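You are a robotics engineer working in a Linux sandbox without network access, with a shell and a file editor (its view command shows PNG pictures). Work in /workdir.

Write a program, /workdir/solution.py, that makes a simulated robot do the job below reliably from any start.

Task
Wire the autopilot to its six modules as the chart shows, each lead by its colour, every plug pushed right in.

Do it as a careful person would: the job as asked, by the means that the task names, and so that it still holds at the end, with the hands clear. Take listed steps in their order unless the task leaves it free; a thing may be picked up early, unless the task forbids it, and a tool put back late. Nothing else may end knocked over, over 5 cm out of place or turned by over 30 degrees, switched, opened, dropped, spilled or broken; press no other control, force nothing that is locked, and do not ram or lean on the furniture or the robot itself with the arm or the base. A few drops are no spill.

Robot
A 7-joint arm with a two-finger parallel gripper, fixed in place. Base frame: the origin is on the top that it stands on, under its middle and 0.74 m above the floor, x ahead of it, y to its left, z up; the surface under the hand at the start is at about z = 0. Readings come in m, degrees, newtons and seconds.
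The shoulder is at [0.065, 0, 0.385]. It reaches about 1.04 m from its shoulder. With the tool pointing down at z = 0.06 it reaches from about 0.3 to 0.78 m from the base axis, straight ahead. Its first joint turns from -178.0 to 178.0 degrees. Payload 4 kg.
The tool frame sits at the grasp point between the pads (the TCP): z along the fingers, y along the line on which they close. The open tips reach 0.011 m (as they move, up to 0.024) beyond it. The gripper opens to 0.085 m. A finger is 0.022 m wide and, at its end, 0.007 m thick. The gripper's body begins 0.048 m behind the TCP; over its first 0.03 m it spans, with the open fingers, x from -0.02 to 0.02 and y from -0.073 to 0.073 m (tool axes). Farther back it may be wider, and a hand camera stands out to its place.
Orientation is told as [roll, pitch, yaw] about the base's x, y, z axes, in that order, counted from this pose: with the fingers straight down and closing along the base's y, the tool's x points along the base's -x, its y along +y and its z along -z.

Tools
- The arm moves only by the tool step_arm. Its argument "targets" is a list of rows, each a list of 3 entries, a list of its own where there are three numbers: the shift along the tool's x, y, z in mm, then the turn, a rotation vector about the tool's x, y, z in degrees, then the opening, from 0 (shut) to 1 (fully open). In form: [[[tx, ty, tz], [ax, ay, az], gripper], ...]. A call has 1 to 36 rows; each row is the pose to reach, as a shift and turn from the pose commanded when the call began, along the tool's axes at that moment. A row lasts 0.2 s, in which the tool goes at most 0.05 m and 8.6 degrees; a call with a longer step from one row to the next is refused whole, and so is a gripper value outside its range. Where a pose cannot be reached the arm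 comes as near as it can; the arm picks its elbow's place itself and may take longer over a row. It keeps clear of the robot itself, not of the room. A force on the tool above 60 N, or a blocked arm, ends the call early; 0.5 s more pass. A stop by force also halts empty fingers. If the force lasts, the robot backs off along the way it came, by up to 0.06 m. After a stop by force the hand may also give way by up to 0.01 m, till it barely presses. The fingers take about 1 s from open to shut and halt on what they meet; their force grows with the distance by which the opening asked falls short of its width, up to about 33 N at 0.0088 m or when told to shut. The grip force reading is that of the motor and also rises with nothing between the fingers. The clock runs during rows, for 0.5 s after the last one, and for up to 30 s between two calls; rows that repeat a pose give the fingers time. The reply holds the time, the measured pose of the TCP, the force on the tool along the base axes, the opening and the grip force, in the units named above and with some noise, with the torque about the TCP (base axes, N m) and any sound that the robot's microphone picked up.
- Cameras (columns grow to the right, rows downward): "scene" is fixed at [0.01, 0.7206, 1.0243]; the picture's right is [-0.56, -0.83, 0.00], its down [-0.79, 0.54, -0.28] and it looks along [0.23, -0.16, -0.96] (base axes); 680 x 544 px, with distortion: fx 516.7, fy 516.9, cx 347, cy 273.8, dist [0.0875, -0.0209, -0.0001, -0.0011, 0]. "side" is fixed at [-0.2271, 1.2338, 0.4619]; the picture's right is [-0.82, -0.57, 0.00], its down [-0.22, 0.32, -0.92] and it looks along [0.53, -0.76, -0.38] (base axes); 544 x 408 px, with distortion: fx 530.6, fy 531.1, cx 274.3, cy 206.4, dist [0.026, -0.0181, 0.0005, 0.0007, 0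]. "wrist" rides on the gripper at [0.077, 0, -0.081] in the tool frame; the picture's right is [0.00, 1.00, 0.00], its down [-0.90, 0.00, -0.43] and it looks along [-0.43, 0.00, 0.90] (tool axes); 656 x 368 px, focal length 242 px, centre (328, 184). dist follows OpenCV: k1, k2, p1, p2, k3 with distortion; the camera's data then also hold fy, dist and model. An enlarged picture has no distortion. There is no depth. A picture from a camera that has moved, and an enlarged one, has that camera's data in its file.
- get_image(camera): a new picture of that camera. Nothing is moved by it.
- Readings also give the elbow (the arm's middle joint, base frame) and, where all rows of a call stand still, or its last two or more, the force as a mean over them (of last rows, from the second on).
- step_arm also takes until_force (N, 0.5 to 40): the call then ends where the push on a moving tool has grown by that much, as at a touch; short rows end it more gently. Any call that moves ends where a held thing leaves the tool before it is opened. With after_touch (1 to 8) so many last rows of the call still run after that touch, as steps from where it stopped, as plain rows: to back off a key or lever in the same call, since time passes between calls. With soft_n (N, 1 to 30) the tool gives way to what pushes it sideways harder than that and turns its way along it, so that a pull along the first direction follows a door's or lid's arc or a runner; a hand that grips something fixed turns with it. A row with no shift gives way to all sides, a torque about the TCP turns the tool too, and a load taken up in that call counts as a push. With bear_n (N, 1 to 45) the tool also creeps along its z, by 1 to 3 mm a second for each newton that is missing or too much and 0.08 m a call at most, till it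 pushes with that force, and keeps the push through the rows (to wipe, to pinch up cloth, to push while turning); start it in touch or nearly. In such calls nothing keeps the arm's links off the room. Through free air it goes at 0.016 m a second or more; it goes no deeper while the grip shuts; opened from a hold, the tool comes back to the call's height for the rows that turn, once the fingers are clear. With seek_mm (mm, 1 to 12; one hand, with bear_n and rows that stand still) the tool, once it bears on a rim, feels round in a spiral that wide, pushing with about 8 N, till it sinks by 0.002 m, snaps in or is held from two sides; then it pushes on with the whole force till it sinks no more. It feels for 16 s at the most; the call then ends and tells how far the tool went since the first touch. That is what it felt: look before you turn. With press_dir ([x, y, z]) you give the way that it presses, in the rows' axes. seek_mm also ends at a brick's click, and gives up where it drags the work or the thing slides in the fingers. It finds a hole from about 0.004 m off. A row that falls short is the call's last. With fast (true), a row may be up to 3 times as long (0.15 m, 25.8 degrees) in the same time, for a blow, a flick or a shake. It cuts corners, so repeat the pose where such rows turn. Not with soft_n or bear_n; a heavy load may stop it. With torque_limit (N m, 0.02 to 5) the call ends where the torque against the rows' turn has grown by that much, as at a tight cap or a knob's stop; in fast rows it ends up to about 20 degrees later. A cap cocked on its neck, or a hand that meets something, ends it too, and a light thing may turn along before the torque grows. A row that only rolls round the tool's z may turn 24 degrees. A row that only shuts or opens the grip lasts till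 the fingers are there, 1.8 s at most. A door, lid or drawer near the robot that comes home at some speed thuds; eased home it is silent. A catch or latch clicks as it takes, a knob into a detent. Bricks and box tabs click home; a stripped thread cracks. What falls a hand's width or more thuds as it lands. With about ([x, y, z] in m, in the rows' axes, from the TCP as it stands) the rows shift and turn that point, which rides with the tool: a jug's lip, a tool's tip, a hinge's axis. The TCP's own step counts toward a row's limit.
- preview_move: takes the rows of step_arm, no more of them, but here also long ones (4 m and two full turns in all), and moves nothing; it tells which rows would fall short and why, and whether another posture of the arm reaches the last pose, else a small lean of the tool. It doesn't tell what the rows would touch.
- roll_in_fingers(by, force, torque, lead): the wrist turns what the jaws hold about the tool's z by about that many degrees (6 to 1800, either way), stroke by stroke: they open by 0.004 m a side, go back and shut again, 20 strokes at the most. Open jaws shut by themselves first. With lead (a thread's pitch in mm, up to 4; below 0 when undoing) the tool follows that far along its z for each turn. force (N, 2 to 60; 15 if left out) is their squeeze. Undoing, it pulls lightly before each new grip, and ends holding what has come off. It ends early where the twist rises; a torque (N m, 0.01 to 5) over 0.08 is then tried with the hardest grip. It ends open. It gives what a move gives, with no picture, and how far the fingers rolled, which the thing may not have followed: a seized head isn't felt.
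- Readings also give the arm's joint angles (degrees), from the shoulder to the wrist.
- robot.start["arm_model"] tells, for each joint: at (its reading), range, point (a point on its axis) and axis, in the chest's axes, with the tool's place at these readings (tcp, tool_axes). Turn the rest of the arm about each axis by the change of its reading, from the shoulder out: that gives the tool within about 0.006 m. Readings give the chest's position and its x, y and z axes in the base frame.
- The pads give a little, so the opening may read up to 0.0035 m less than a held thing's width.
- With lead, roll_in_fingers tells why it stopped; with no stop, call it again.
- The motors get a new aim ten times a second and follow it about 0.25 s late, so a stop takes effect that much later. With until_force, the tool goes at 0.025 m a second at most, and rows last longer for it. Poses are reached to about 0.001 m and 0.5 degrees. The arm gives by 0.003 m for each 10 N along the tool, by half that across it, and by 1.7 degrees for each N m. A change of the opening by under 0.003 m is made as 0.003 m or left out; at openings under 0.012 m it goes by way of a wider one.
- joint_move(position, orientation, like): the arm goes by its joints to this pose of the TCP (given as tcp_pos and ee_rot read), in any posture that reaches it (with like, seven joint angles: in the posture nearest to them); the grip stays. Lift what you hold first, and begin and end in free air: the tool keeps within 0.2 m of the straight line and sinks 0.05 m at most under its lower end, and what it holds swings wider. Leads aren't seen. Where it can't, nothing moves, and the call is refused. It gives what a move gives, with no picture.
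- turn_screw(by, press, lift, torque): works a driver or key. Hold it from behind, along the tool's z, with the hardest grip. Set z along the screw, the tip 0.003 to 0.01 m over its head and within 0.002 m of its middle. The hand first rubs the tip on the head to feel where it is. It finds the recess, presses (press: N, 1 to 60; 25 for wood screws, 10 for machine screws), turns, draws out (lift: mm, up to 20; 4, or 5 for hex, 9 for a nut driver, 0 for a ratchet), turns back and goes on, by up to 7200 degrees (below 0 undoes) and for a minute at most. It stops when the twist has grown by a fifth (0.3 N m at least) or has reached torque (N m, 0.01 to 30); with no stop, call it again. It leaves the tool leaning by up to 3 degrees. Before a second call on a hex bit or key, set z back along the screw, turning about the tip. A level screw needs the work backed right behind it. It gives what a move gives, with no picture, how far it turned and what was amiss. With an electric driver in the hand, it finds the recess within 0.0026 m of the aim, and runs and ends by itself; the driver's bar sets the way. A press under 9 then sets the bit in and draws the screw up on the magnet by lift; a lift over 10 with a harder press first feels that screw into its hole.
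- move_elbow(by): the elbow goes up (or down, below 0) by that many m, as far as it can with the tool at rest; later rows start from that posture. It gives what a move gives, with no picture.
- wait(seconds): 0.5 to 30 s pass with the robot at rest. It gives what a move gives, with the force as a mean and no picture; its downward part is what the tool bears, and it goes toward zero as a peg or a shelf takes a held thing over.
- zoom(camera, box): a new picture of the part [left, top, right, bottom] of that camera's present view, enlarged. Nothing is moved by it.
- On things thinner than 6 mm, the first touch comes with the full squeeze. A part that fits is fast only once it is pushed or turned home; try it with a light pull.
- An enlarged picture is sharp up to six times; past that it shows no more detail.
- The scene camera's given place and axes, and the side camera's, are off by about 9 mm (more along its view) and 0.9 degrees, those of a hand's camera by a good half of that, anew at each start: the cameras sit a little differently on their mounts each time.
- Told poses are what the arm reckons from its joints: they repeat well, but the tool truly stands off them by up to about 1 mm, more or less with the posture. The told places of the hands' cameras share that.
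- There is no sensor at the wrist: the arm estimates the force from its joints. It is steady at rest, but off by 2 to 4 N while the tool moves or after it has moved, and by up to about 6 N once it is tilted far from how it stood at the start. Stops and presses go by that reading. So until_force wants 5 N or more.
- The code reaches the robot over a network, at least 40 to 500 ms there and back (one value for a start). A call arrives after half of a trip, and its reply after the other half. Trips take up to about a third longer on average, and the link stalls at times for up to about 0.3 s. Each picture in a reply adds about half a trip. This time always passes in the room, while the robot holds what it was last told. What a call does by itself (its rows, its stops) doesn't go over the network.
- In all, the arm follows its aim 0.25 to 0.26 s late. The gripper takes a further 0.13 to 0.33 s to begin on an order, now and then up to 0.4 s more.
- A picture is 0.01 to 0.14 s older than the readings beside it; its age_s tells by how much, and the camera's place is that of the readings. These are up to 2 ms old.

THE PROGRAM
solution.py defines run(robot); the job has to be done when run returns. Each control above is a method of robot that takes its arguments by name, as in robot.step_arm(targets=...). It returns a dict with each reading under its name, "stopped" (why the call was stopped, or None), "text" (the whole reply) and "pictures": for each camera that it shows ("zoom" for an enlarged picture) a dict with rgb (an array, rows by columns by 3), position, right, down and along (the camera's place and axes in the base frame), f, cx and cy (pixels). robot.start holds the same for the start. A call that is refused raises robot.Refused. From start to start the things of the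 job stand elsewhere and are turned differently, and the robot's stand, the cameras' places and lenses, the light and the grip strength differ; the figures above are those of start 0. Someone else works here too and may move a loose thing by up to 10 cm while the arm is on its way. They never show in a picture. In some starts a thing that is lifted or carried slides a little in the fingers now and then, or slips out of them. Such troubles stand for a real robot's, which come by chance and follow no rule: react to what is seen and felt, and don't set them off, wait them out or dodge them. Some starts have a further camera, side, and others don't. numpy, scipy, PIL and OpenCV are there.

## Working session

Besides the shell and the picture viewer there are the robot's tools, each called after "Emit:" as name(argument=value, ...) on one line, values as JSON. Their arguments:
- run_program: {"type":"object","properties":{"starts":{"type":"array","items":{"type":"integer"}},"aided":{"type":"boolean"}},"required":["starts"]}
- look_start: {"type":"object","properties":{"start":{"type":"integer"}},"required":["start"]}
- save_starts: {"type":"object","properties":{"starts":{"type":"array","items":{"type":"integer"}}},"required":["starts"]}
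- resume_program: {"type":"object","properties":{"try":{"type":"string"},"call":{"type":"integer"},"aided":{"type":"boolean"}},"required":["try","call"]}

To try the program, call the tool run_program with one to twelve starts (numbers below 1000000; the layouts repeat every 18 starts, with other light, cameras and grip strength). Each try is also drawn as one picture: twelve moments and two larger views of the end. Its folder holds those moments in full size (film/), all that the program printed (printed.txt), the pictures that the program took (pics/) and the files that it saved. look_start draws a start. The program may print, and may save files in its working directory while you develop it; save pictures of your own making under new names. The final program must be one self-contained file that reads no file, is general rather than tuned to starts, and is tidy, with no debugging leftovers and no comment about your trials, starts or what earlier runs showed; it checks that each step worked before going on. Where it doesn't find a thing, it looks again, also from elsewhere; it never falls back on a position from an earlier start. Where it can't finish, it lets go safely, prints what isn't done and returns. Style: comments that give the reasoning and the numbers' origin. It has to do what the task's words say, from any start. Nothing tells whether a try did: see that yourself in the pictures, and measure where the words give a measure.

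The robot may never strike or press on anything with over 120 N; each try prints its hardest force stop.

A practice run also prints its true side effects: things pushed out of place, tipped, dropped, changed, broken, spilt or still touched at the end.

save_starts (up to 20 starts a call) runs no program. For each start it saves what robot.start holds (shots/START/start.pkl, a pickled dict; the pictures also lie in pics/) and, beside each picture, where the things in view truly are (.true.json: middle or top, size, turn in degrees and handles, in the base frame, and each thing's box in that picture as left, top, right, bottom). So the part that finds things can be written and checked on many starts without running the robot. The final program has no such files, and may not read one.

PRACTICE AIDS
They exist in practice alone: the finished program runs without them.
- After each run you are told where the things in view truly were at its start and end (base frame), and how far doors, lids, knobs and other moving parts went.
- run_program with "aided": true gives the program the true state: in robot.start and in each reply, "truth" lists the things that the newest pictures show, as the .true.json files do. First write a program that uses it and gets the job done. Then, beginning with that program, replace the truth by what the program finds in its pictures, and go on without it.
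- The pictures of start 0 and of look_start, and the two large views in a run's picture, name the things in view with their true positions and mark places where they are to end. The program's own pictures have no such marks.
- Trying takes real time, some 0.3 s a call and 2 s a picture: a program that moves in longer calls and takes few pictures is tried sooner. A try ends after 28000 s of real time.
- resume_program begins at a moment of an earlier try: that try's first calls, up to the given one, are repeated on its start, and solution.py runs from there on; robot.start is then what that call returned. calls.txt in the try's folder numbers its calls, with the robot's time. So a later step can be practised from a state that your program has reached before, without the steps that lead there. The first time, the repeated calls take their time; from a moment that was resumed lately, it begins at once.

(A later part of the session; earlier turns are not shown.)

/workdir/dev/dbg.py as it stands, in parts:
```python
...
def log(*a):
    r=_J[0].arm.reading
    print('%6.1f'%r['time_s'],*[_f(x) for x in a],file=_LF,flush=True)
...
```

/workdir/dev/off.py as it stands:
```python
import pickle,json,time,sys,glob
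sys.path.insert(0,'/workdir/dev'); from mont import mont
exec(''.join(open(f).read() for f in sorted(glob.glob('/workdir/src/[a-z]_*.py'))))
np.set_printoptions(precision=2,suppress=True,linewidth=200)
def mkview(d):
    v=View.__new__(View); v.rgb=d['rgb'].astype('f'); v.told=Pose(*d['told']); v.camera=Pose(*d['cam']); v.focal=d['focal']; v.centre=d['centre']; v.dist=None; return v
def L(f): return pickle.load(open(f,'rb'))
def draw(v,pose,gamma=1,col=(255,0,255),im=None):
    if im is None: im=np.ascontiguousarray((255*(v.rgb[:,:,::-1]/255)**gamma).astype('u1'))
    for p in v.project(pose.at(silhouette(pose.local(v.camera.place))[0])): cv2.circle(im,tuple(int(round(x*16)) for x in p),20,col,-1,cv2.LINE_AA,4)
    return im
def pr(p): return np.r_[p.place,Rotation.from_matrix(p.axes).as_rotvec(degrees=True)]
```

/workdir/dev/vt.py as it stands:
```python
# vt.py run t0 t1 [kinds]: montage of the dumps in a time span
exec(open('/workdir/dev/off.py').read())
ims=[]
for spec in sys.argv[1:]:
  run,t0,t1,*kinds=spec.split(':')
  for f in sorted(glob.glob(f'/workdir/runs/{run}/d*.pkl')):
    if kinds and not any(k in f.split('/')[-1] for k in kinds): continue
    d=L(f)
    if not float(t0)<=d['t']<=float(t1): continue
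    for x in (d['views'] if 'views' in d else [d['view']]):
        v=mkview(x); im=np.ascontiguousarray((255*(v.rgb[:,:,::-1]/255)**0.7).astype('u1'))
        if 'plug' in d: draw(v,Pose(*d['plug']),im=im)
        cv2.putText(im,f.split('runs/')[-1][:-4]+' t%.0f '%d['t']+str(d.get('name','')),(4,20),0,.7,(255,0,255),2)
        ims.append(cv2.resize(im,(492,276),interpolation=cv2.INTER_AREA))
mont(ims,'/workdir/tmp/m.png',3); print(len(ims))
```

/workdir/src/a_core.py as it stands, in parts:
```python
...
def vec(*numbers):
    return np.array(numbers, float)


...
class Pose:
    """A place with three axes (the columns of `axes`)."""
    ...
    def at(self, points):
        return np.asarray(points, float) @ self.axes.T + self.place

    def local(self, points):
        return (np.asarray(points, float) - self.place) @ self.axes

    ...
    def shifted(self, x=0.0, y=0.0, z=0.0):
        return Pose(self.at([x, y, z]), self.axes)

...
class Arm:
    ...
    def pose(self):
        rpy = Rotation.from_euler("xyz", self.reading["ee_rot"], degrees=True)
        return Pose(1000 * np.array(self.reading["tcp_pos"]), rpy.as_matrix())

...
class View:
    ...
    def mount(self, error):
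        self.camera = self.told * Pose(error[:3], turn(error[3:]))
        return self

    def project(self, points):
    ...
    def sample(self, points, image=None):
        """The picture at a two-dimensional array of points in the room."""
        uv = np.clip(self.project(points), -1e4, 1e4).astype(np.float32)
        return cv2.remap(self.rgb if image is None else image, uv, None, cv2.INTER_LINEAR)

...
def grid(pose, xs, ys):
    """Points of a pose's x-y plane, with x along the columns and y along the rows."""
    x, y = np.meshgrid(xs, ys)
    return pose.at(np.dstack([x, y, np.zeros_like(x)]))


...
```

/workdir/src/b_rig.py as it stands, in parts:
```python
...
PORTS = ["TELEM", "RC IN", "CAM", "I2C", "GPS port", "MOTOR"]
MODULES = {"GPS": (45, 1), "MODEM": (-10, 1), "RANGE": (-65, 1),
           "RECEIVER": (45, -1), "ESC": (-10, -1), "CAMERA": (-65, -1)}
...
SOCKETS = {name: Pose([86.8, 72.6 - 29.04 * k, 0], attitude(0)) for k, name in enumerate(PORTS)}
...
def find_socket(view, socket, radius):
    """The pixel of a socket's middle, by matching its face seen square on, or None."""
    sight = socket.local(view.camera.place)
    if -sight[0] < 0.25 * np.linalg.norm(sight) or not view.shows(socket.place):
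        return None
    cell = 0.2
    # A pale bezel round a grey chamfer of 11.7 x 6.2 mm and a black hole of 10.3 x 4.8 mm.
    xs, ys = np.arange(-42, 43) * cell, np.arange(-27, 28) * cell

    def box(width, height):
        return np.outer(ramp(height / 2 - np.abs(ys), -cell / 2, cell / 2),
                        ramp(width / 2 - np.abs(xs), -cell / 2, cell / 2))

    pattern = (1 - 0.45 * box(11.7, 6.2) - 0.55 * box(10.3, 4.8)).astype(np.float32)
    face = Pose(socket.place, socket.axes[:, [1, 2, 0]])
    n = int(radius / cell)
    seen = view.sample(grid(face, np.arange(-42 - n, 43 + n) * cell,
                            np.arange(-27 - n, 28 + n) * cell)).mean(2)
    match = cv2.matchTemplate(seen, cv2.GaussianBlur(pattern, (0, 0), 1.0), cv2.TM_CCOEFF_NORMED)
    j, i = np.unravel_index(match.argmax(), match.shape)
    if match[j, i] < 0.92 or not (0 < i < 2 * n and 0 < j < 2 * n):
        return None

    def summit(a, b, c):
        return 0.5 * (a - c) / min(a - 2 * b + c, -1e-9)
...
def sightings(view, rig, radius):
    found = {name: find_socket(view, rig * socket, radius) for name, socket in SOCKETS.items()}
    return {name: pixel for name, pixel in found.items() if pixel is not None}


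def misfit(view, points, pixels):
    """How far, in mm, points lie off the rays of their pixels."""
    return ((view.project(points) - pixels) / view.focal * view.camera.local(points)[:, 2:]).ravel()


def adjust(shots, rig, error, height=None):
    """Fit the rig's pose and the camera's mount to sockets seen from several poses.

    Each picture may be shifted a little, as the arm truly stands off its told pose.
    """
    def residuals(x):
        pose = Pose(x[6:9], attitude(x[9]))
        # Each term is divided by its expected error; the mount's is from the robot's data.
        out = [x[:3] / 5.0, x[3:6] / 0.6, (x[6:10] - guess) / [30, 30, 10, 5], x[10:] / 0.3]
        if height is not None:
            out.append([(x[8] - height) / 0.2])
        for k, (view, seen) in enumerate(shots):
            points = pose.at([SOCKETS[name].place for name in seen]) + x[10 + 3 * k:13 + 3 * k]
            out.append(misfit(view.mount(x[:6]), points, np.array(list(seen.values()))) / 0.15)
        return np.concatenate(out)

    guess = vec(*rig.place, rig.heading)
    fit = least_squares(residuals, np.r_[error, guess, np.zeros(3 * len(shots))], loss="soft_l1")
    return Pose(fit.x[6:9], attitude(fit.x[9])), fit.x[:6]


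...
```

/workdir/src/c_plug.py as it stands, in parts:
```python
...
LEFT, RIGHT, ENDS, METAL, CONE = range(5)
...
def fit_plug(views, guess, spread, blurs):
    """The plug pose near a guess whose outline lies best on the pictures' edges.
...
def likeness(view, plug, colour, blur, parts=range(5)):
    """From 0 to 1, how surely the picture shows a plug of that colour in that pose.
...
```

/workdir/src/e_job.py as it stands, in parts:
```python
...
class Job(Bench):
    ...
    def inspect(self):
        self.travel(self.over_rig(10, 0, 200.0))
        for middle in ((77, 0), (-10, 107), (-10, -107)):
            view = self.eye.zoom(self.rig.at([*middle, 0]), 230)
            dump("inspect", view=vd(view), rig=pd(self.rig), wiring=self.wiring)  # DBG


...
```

Emit:
resume_program(try="017_start0", call=197)

```text
start 0: the program ran to its end; ended at 423 s after 55 calls; force stops 0; side effects: none; picture: runs/018_start0/film.png
truly, at the start (base frame, m): red signal lead middle [0.272, 0.828, 0.011]; red plug middle [0.391, 0.833, 0.014], turned 92.0 degrees; red plug middle [0.152, 0.825, 0.014], turned 92.0 degrees; yellow signal lead middle [0.291, 0.294, 0.011]; yellow plug middle [0.41, 0.298, 0.014], turned 92.0 degrees; yellow plug middle [0.171, 0.29, 0.014], turned 92.0 degrees; blue signal lead middle [0.275, 0.723, 0.011]; blue plug middle [0.395, 0.728, 0.014], turned 92.0 degrees; blue plug middle [0.156, 0.72, 0.014], turned 92.0 degrees; green signal lead middle [0.294, 0.189, 0.011]; green plug middle [0.414, 0.193, 0.014], turned 92.0 degrees; green plug middle [0.175, 0.185, 0.014], turned 92.0 degrees; white signal lead middle [0.292, 0.242, 0.011]; white plug middle [0.412, 0.246, 0.014], turned 92.0 degrees; white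 plug middle [0.173, 0.238, 0.014], turned 92.0 degrees; purple signal lead middle [0.274, 0.776, 0.011]
truly, at the end (base frame, m): red signal lead middle [0.262, 0.747, 0.013]; red plug middle [0.362, 0.812, 0.014], turned 122.0 degrees; red plug middle [0.153, 0.698, 0.014], turned 102.0 degrees; yellow signal lead middle [0.304, 0.495, 0.025]; yellow plug middle [0.362, 0.556, 0.031], turned 92.0 degrees; yellow plug middle [0.333, 0.399, 0.031], turned -178.0 degrees; blue signal lead middle [0.261, 0.49, 0.023]; blue plug middle [0.223, 0.396, 0.031], turned 2.0 degrees; blue plug middle [0.363, 0.527, 0.031], turned -88.0 degrees; green signal lead middle [0.263, 0.524, 0.025]; green plug middle [0.364, 0.498, 0.031], turned 92.0 degrees; green plug middle [0.215, 0.618, 0.031], turned 2.0 degrees; white signal lead middle [0.306, 0.52, 0.027]; white plug middle [0.365, 0.469, 0.031], turned 92.0 degrees; white plug middle [0.325, 0.622, 0.031], turned 1.0 degrees; purple signal lead middle [0.274, 0.776, 0.011]
down [ 0.  -0.2  0.3 -0.1 -0.1  0.2] 19.500000000000014 [-2.2  0.9  2.6]
w 1.3 [-0.1  0.   0.1 -0.1 -0.1  0.2] [-1.8  1.   1.8]
True 0.8
[-117.9  196.1  -16.7    1.3    0.3 -170.4]
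down [-0.7  0.1  0.2 -0.   0.1  0. ] 0.0 [1.5 1.  2. ]
w 1.3 [-0.4  0.1  0.  -0.   0.1  0. ] [1.2 0.6 2.8]
True 1.3
[-116.9  318.2  -16.6    1.3    1.1 -171.8]
down [-0.2 -0.1  0.5 -0.1 -0.2 -0. ] 19.499999999999957 [-0.9  0.6  1.1]
w 1.5 [ 0.5  0.3 -0.5  0.3  0.   0.2] [-0.5  1.   1.4]
True 1.5
[-118.3  194.1  -16.7    1.     0.2 -169.6]
```

```bash
cd /workdir; python3 dev/vt.py 018_start0:0:9999:_x
```

```text
10
```

View /workdir/tmp/m.png

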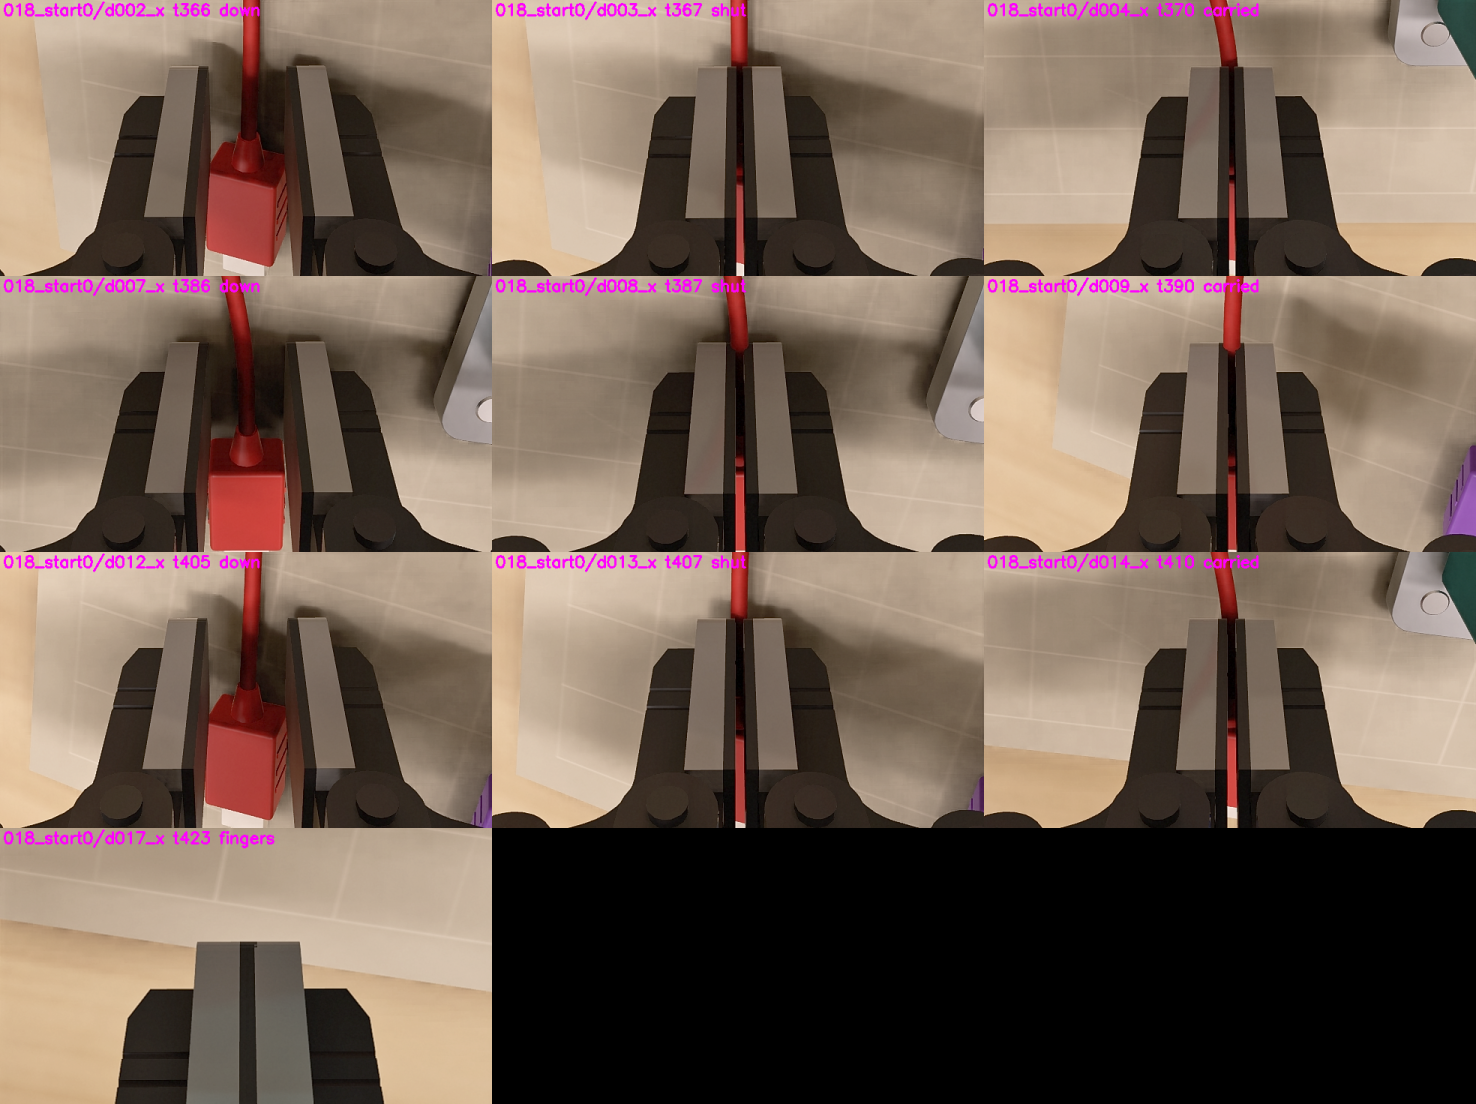

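```bash
cd /workdir; python3 - <<'E'
p='src/b_rig.py'; s=open(p).read()
s=s.replace("np.arange(-42, 43) * cell, np.arange(-27, 28) * cell","np.arange(-35, 36) * cell, np.arange(-27, 28) * cell").replace("np.arange(-42 - n, 43 + n)","np.arange(-35 - n, 36 + n)")
s=s.replace('''def adjust(shots, rig, error, height=None):
    """Fit the rig's pose and the camera's mount to sockets seen from several poses.

    Each picture may be shifted a little, as the arm truly stands off its told pose.
    """''','''SEAM = vec(-11.0, 0.0, -15.0)   # where the shut fingers meet, on the camera's side


def find_seam(view, hand):
    """The pixel of SEAM: the two black pads make a stripe 2.2 mm wide between grey fingers."""
    ys = np.arange(-70, 71) * 0.1
    face = hand * Pose(SEAM, np.eye(3)[:, [1, 2, 0]])
    across = np.log(view.sample(grid(face, ys, np.arange(-5, 6))).mean((0, 2)) + 15)
    pattern = np.where(np.abs(np.arange(-22, 23)) <= 11, -1.0, 1.0)
    match = np.correlate(across - across.mean(), pattern - pattern.mean(), "same")
    return view.project(face.at([ys[match.argmax()], 0, 0]))


def adjust(shots, rig, error, touch=None):
    """Fit the rig's pose and the camera's mount to sockets seen from several poses.

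    Each picture may be shifted a little, as the arm truly stands off its told pose.
    `touch` adds the sockets' height as felt, and a picture of the seam with its place and pixel.
    """''').replace('''        if height is not None:
            out.append([(x[8] - height) / 0.2])
''','''        if touch is not None:
            height, view, seam, pixel = touch
            out.append([(x[8] - height) / 0.2, misfit(view.mount(x[:6]), seam[None], pixel)[0] / 0.07])
''')
open(p,'w').write(s)
E
cat > tmp/t5.py <<'E'
exec(open('dev/off.py').read())
np.set_printoptions(precision=1)
d=L('runs/018_start0/d017_x.pkl'); v=mkview(d['view']); h=Pose(*d['hand']); print('seam',find_seam(v,h),v.project(h.at(SEAM)))
for s in (0,1,2,3,5,9):
    o=''
    for f in sorted(glob.glob(f'runs/017_start{s}/d*aim.pkl')):
        d=L(f); seen=sightings(mkview(d['view']),Pose(*d['rig']),7.0); o+=' %s%d'%('+' if d['name'] in seen else '-',len(seen))
    print(s,o)
    fs=sorted(glob.glob(f'runs/017_start{s}/d*inspect.pkl')); o=''
    for f,names in zip(fs,(PORTS,list(MODULES)[:3],list(MODULES)[3:])):
        d=L(f); v=mkview(d['view']); rig=Pose(*d['rig'])
        for n in names:
            home=(rig*SOCKETS[n]).shifted(-10)
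            p=fit_plug([v],home,[2.5,1.5,.3,1,1,1],(1.0,.5))
            o+=' %s%s%.2f'%(n[:3],home.local(p.place)[:2],likeness(v,p,d['wiring'][n],.5,(LEFT,RIGHT,ENDS)))
    print(o)
E
python3 tmp/t5.py; python3 dev/vt.py 017_start5:0:9999:inspect 017_start1:0:9999:inspect
```

```text
seam [333.4 193.4] [327.1 193.4]
0  +3 +1 +2 +1 +2 +1 +2 +1 +1 +1 +1 +1 +1
 TEL[ 3.5 -0.8]0.48 RC [ 3.2 -0.8]0.54 CAM[ 2.9 -0.6]0.45 I2C[ 2.6 -0.9]0.39 GPS[2.2 0.8]0.29 MOT[ 1.8 -0.9]0.47 GPS[-2.4 -1.2]0.15 MOD[ 0.3 -2.1]0.55 RAN[-1.2 -2.5]0.09 REC[1.2 0.3]0.56 ESC[1.2 0.4]0.48 CAM[0.7 0.2]0.13
1  +2 +1 +2 +1 +2 +1 +2 +1 +1 +1 +1 +1
 TEL[1.2 0.6]0.50 RC [ 1.8 -0.3]0.45 CAM[0.5 0.5]0.50 I2C[1.7 0.3]0.39 GPS[1.6 0.7]0.41 MOT[0.4 0.7]0.48 GPS[ 0.8 -0.5]0.57 MOD[ 1.8 -0.6]0.51 RAN[ 4.1 -0.5]0.14 REC[-0.   0.1]0.48 ESC[1.2 0.4]0.41 CAM[3.2 0.3]0.14
2  +2 +1 +2 +1 +2 +1 +2 +1 +1 +1 +1 +1
 TEL[0.9 0. ]0.52 RC [1.1 0. ]0.52 CAM[1.1 0.1]0.45 I2C[1.2 0.3]0.43 GPS[1.1 0.7]0.43 MOT[1.  0.2]0.49 GPS[0.4 0.4]0.57 MOD[ 1.5 -0.5]0.55 RAN[ 3.8 -0.2]0.14 REC[ 0.3 -0.3]0.52 ESC[ 1.  -0.1]0.46 CAM[3.5 0.1]0.14
3  +2 +1 +2 +1 +2 +1 +2 +1 +1 +1 +1 +1
 TEL[ 1.5 -0.5]0.48 RC [ 1.9 -0.6]0.48 CAM[ 2.1 -0.8]0.49 I2C[ 2.  -0.6]0.40 GPS[ 1.8 -0.4]0.44 MOT[ 1.4 -0.4]0.39 GPS[-0.2 -0.5]0.60 MOD[-0.  -0.5]0.53 RAN[ 3.1 -0.8]0.15 REC[1.  0.1]0.53 ESC[1.7 0.7]0.45 CAM[4.2 0.6]0.16
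5  +3 +1 +2 +1 +2 +1 +2 +1 +1 +1 +1 +1 +1
 TEL[-5.1  2.4]0.52 RC [-3.8  2.2]0.52 CAM[-2.9  2.4]0.49 I2C[-2.   1.5]0.37 GPS[-1.3  2.4]0.50 MOT[-0.6  2.4]0.46 GPS[3.7 4. ]0.09 MOD[1.6 0.9]0.00 RAN[2.6 1.7]0.02 REC[-0.9 -0.6]0.56 ESC[ 0.3 -0.7]0.47 CAM[ 5.3 -0.3]0.13
9  +2 +1 +2 +1 +2 +1 +1 +2 +1 +1 +1 +1 +1
 TEL[1.4 0.4]0.54 RC [ 1.6 -0.6]0.43 CAM[1.7 0.3]0.50 I2C[1.7 0.3]0.39 GPS[1.6 0.2]0.45 MOT[1.7 0.3]0.43 GPS[ 0.6 -0.4]0.55 MOD[ 1.4 -0.3]0.56 RAN[ 3.6 -0.4]0.13 REC[0.6 0.5]0.58 ESC[1.2 0.6]0.46 CAM[1.3 0.4]0.15
6
```

View /workdir/tmp/m.png

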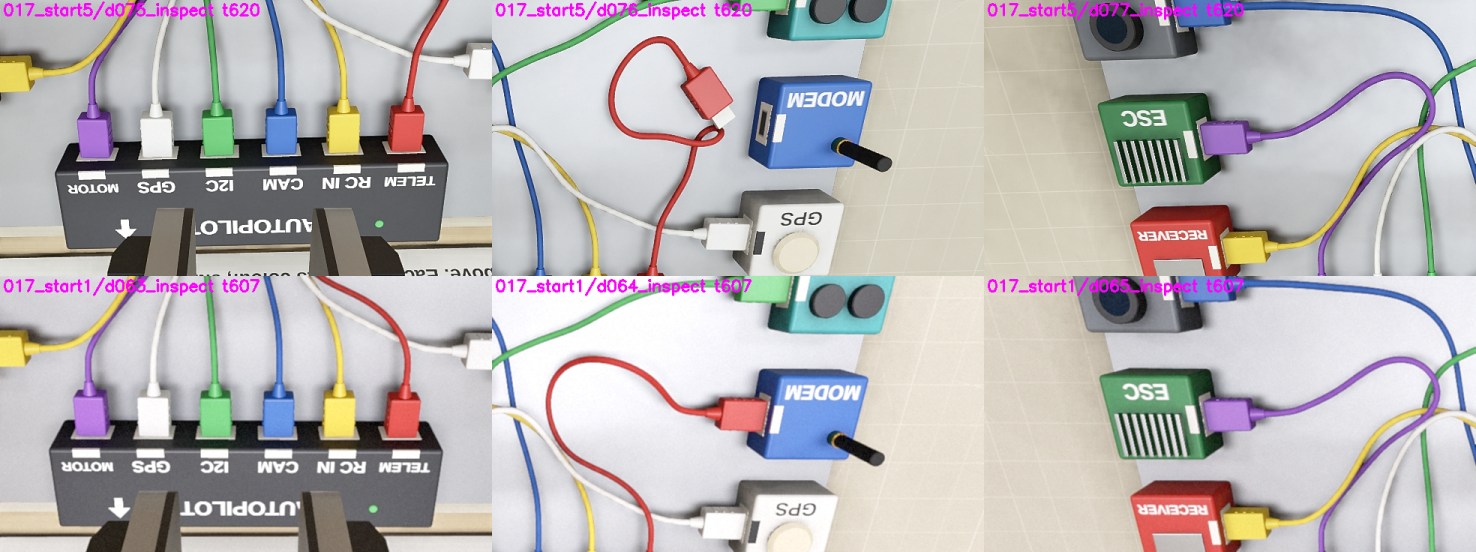

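```bash
cd /workdir && ls && cat build.sh && wc -l src/*.py dev/*.py && cat src/a_core.py
```

```text
__pycache__
build.sh
dev
pics
runs
shots
solution.py
src
start0
tmp
#!/bin/bash
cd /workdir
if [ "$1" = final ]; then cat src/[a-z]_*.py | grep -v '# DBG$' > solution.py; else cat src/[a-z]_*.py dev/dbg.py "$@" > solution.py; fi
python3 -m py_compile solution.py && python3 -m pyflakes solution.py 2>/dev/null; wc -l solution.py
  308 src/a_core.py
  158 src/b_rig.py
  191 src/c_plug.py
   48 src/d_chart.py
  447 src/e_job.py
   28 dev/base.py
   30 dev/dbg.py
   31 dev/e1.py
   40 dev/e2.py
   42 dev/e3.py
   16 dev/e4.py
   47 dev/e5.py
   23 dev/e6.py
   13 dev/geo.py
    6 dev/model.py
   16 dev/mont.py
   12 dev/off.py
   12 dev/va.py
   15 dev/vt.py
 1483 total
import copy
import itertools

import cv2
import numpy as np
from scipy.optimize import least_squares
from scipy.spatial.transform import Rotation

UP = np.array([0.0, 0.0, 1.0])


class Trouble(Exception):
    """A step did not work; the caller looks again or gives up."""


def vec(*numbers):
    return np.array(numbers, float)


def turn(rotvec):
    return Rotation.from_rotvec(rotvec, degrees=True).as_matrix()


def attitude(heading, lean=(0.0, 0.0)):
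    """Axes that point to a heading and are then tipped about a level axis."""
    return turn([lean[0], lean[1], 0.0]) @ turn([0.0, 0.0, heading])


def heading_and_lean(axes):
    hinge = np.cross(UP, axes[:, 2])
    sine = np.linalg.norm(hinge)
    lean = hinge / max(sine, 1e-9) * np.degrees(np.arctan2(sine, axes[2, 2]))
    return bearing((turn(-lean) @ axes)[:, 0]), lean[:2]


def bearing(v):
    return float(np.degrees(np.arctan2(v[1], v[0])))


def wrap(angle):
    return (angle + 180.0) % 360.0 - 180.0


def ramp(x, zero, one):
    return np.clip((x - zero) / (one - zero), 0.0, 1.0)


class Pose:
    """A place with three axes (the columns of `axes`)."""

    def __init__(self, place, axes):
        self.place, self.axes = np.array(place, float), np.array(axes, float)

    def at(self, points):
        return np.asarray(points, float) @ self.axes.T + self.place

    def local(self, points):
        return (np.asarray(points, float) - self.place) @ self.axes

    def inverse(self):
        return Pose(-self.place @ self.axes, self.axes.T)

    def __mul__(self, other):
        return Pose(self.at(other.place), self.axes @ other.axes)

    def shifted(self, x=0.0, y=0.0, z=0.0):
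        return Pose(self.at([x, y, z]), self.axes)

    def raised(self, by):
        return Pose(self.place + by * UP, self.axes)

    @property
    def rotvec(self):
        return Rotation.from_matrix(self.axes).as_rotvec(degrees=True)

    @property
    def heading(self):
        return heading_and_lean(self.axes)[0]

    @property
    def tilt(self):
        return float(np.degrees(np.arccos(np.clip(self.axes[2, 2], -1, 1))))


# ------------------------------------------------------------------ the arm

# The "hand" frame is the tool frame turned so that x points away from the wrist
# camera and z up along the fingers: with a plug in the grip, x is its nose.
TOOL_IN_HAND = np.diag([-1.0, 1.0, -1.0])
FULL_OPENING = 85.0
TIP = 24.0            # nearly shut finger tips reach this far past the TCP
ROW_DEGREES = 8.0     # just under the 8.6 degrees that a row may turn
MAX_ROWS = 36


class Arm:
    def __init__(self, robot):
        self.robot = robot
        self.reading = robot.start
        self.opening = min(FULL_OPENING, self.width)
        self.commanded, self.arrivals = self.pose, 1
        model = robot.start["arm_model"]
        joints = 1000 * np.array(model["point"])
        self.shoulder = 1000 * np.array(robot.start["chest position"]) + joints[1]
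        self.hand_length = np.linalg.norm(1000 * np.array(model["tcp"]) - joints[5])
        # 8 mm short of the stretched arm leaves the elbow bent by about 17 degrees.
        self.span = (np.linalg.norm(joints[3] - joints[1])
                     + np.linalg.norm(joints[5] - joints[3]) - 8.0)

    @property
    def pose(self):
        rpy = Rotation.from_euler("xyz", self.reading["ee_rot"], degrees=True)
        return Pose(1000 * np.array(self.reading["tcp_pos"]), rpy.as_matrix())

    @property
    def width(self):
        return 1000 * self.reading["grip_width"]

    @property
    def force(self):
        return np.array(self.reading.get("mean force", self.reading["contact_force"]))

    def heard(self, sound):
        return sound in str(self.reading.get("heard"))

    def step(self, rows, **options):
        """One call through the hand poses `rows`. False if it was ended early."""
        start = self.commanded
        steps = [start.inverse() * row for row in rows]
        targets = [[(TOOL_IN_HAND @ step.place).tolist(), (TOOL_IN_HAND @ step.rotvec).tolist(),
                    self.opening / FULL_OPENING] for step in steps]
        try:
            self.reading = self.robot.step_arm(targets=targets, **options)
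        except self.robot.Refused as refusal:
            raise Trouble("a move was refused: %s" % refusal)
        # Rows count from the commanded pose, which no reply gives, so it is reckoned here.
        stopped, miss = self.reading["stopped"], rows[-1].inverse() * self.pose
        pressing = np.linalg.norm(self.force) > 4.5
        if stopped and "row's line" in stopped and len(rows) > 1:
            k = min(range(1, len(rows)), key=lambda i: np.linalg.norm(rows[i].place - self.pose.place))
            line = rows[k].place - rows[k - 1].place
            share = (self.pose.place - rows[k].place) @ line / max(line @ line, 1e-9)
            self.commanded = Pose(rows[k].place + share * line, rows[k].axes)
        elif stopped or (not pressing and np.linalg.norm(miss.place) > 8.0):
            self.commanded, self.arrivals = self.pose, 1
        elif pressing:
            self.commanded = rows[-1]
        else:
            # Free arrivals scatter about it by some 0.4 mm: their running mean keeps it true.
            self.arrivals = min(self.arrivals + 1, 5)
            self.commanded = rows[-1] * Pose(miss.place / self.arrivals, turn(miss.rotvec / self.arrivals))
        return not stopped

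    def grip(self, opening):
        self.opening = opening
        self.step([self.commanded])
        return self.width

    def reaches(self, pose):
        wrist = pose.at([0, 0, self.hand_length]) - self.shoulder
        return np.linalg.norm(wrist) <= self.span

    def within_reach(self, pose, about=(0.0, 0.0, 0.0)):
        """A hand pose, leant towards the shoulder about one of its points as far as need be."""
        pivot = pose.at(about)
        out = pivot - self.shoulder
        hinge = vec(out[1], -out[0], 0.0) / np.hypot(out[0], out[1])
        for lean in np.arange(0.0, 50.0, 0.5):
            leaning = Pose(pivot, turn(lean * hinge) @ pose.axes).shifted(*-np.array(about))
            if self.reaches(leaning):
                break
        return leaning

    def _winding(self, place, heading, near):
        """The heading against the bearing from the shoulder, as the last joint feels it."""
        return near + wrap(heading - bearing(place - self.shoulder) - near)

    def _rows(self, goals, pace):
        start = self.commanded
        place, (heading, lean) = start.place, heading_and_lean(start.axes)
        # The last joint reads about 180 + winding, so windings from -360 to 0 are in
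        # its range; the elbow's swing adds some 25 degrees at either end.
        winding = self._winding(place, heading, self.reading["joint angles"][6] - 180.0)
        rows = []
        for goal in goals:
            to_heading, to_lean = heading_and_lean(goal.axes)
            to_winding = self._winding(goal.place, to_heading, winding)
            spare = 20.0 if abs(to_winding - winding) < 60.0 else 0.0
            if not -360.0 - spare < to_winding < spare:
                to_winding = self._winding(goal.place, to_heading, -180.0)
            swing = to_winding - winding + wrap(
                bearing(goal.place - self.shoulder) - bearing(place - self.shoulder))
            count = int(max(np.linalg.norm(goal.place - place) / pace,
                            np.hypot(swing, np.linalg.norm(to_lean - lean)) / ROW_DEGREES)) + 1
            for t in np.arange(1, count + 1) / count:
                rows.append(Pose(place + t * (goal.place - place),
                                 attitude(heading + t * swing, lean + t * (to_lean - lean))))
            place, heading, lean, winding = goal.place, to_heading, to_lean, to_winding
        return rows

    def move(self, *goals, pace=40.0, opening=None, **options):
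        """Go through the poses, `pace` mm a row. False if a force or a block ended it."""
        if opening is not None:
            self.opening = opening
        rows = self._rows(goals, pace)
        while rows:
            # A row's turn is a rotation vector, which is unambiguous below half a turn.
            count = np.cumprod([np.linalg.norm((self.commanded.inverse() * row).rotvec) < 170
                                for row in rows[:MAX_ROWS]]).sum()
            if not self.step(rows[:count], **options):
                return False
            rows = rows[count:]
        return True

    def go(self, *goals, **options):
        """A move through free air, which has to arrive."""
        if not self.move(*goals, **options):
            raise Trouble("the arm was stopped: %s" % self.reading["stopped"])
        if np.linalg.norm(self.pose.place - goals[-1].place) > 8.0:
            raise Trouble("the arm fell short of its goal")


# ------------------------------------------------------------------ pictures

CAMERA = vec(-77.0, 0.0, 81.0)   # the wrist camera in the hand frame


class View:
    """A picture with its camera; `mount` corrects the told place and axes."""

    def __init__(self, picture, mount=None):
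        self.rgb = np.asarray(picture["rgb"], np.float32)
        self.told = Pose(1000 * np.array(picture["position"]),
                         np.c_[picture["right"], picture["down"], picture["along"]])
        self.focal = vec(picture["f"], picture.get("fy", picture["f"]))
        self.centre = vec(picture["cx"], picture["cy"])
        self.dist = picture.get("dist")
        self.mount(np.zeros(6) if mount is None else mount)

    def mount(self, error):
        self.camera = self.told * Pose(error[:3], turn(error[3:]))
        return self

    def project(self, points):
        q = self.camera.local(points)
        xy = q[..., :2] / np.maximum(q[..., 2:], 1e-3)
        if self.dist is not None:
            # Only the radial terms matter here, and they only hold inside the picture.
            r2 = np.minimum((xy ** 2).sum(-1, keepdims=True), 1.5)
            xy = xy * (1 + self.dist[0] * r2 + self.dist[1] * r2 ** 2)
        return xy * self.focal + self.centre

    def shows(self, points, margin=0.0):
        uv, size = self.project(points), self.rgb.shape[1::-1]
        return ((uv >= margin) & (uv <= np.array(size) - 1 - margin)).all(-1)

    def sample(self, points, image=None):
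        """The picture at a two-dimensional array of points in the room."""
        uv = np.clip(self.project(points), -1e4, 1e4).astype(np.float32)
        return cv2.remap(self.rgb if image is None else image, uv, None, cv2.INTER_LINEAR)

    def on_level(self, pixel, z):
        """Where the ray of a pixel meets a level plane."""
        ray = self.camera.axes @ vec(*(pixel - self.centre) / self.focal, 1.0)
        return self.camera.place + ray * (z - self.camera.place[2]) / ray[2]

    def pixels_per_mm(self, point):
        return self.focal[0] / max(self.camera.local(point)[2], 50.0)

    def around(self, point, radius):
        """The part of the picture within some mm of a point; it is quicker to work on."""
        half = int(radius * self.pixels_per_mm(point)) + 8
        u, v = np.clip(self.project(point), 0, self.rgb.shape[1::-1]).astype(int)
        left, top = max(u - half, 0), max(v - half, 0)
        part = copy.copy(self)
        part.rgb, part.centre = self.rgb[top:v + half, left:u + half], self.centre - [left, top]
        return part


def grid(pose, xs, ys):
    """Points of a pose's x-y plane, with x along the columns and y along the rows."""
    x, y = np.meshgrid(xs, ys)
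    return pose.at(np.dstack([x, y, np.zeros_like(x)]))


class Eye:
    """The wrist camera, with the error of its mount once that has been measured."""

    def __init__(self, robot, arm):
        self.robot, self.arm = robot, arm
        self.error = np.zeros(6)
        first = View(robot.start["pictures"]["wrist"])
        self.whole = first
        self.in_hand = arm.pose.inverse() * first.told

    def look(self, camera="wrist"):
        picture = self.robot.get_image(camera=camera)["pictures"][camera]
        return View(picture, self.error if camera == "wrist" else None)

    def zoom(self, point, across):
        """An enlargement about a point, some `across` mm wide there."""
        self.whole.told = self.arm.pose * self.in_hand
        self.whole.mount(self.error)
        size = np.array(self.whole.rgb.shape[1::-1], float)
        share = np.clip(across * self.whole.pixels_per_mm(point) / size[0], 1 / 6, 1.0)
        corner = np.clip(self.whole.project(point) - share * size / 2, 0, size - share * size)
        box = [int(round(v)) for v in (*corner, *(corner + share * size))]
        return View(self.robot.zoom(camera="wrist", box=box)["pictures"]["zoom"], self.error)
```

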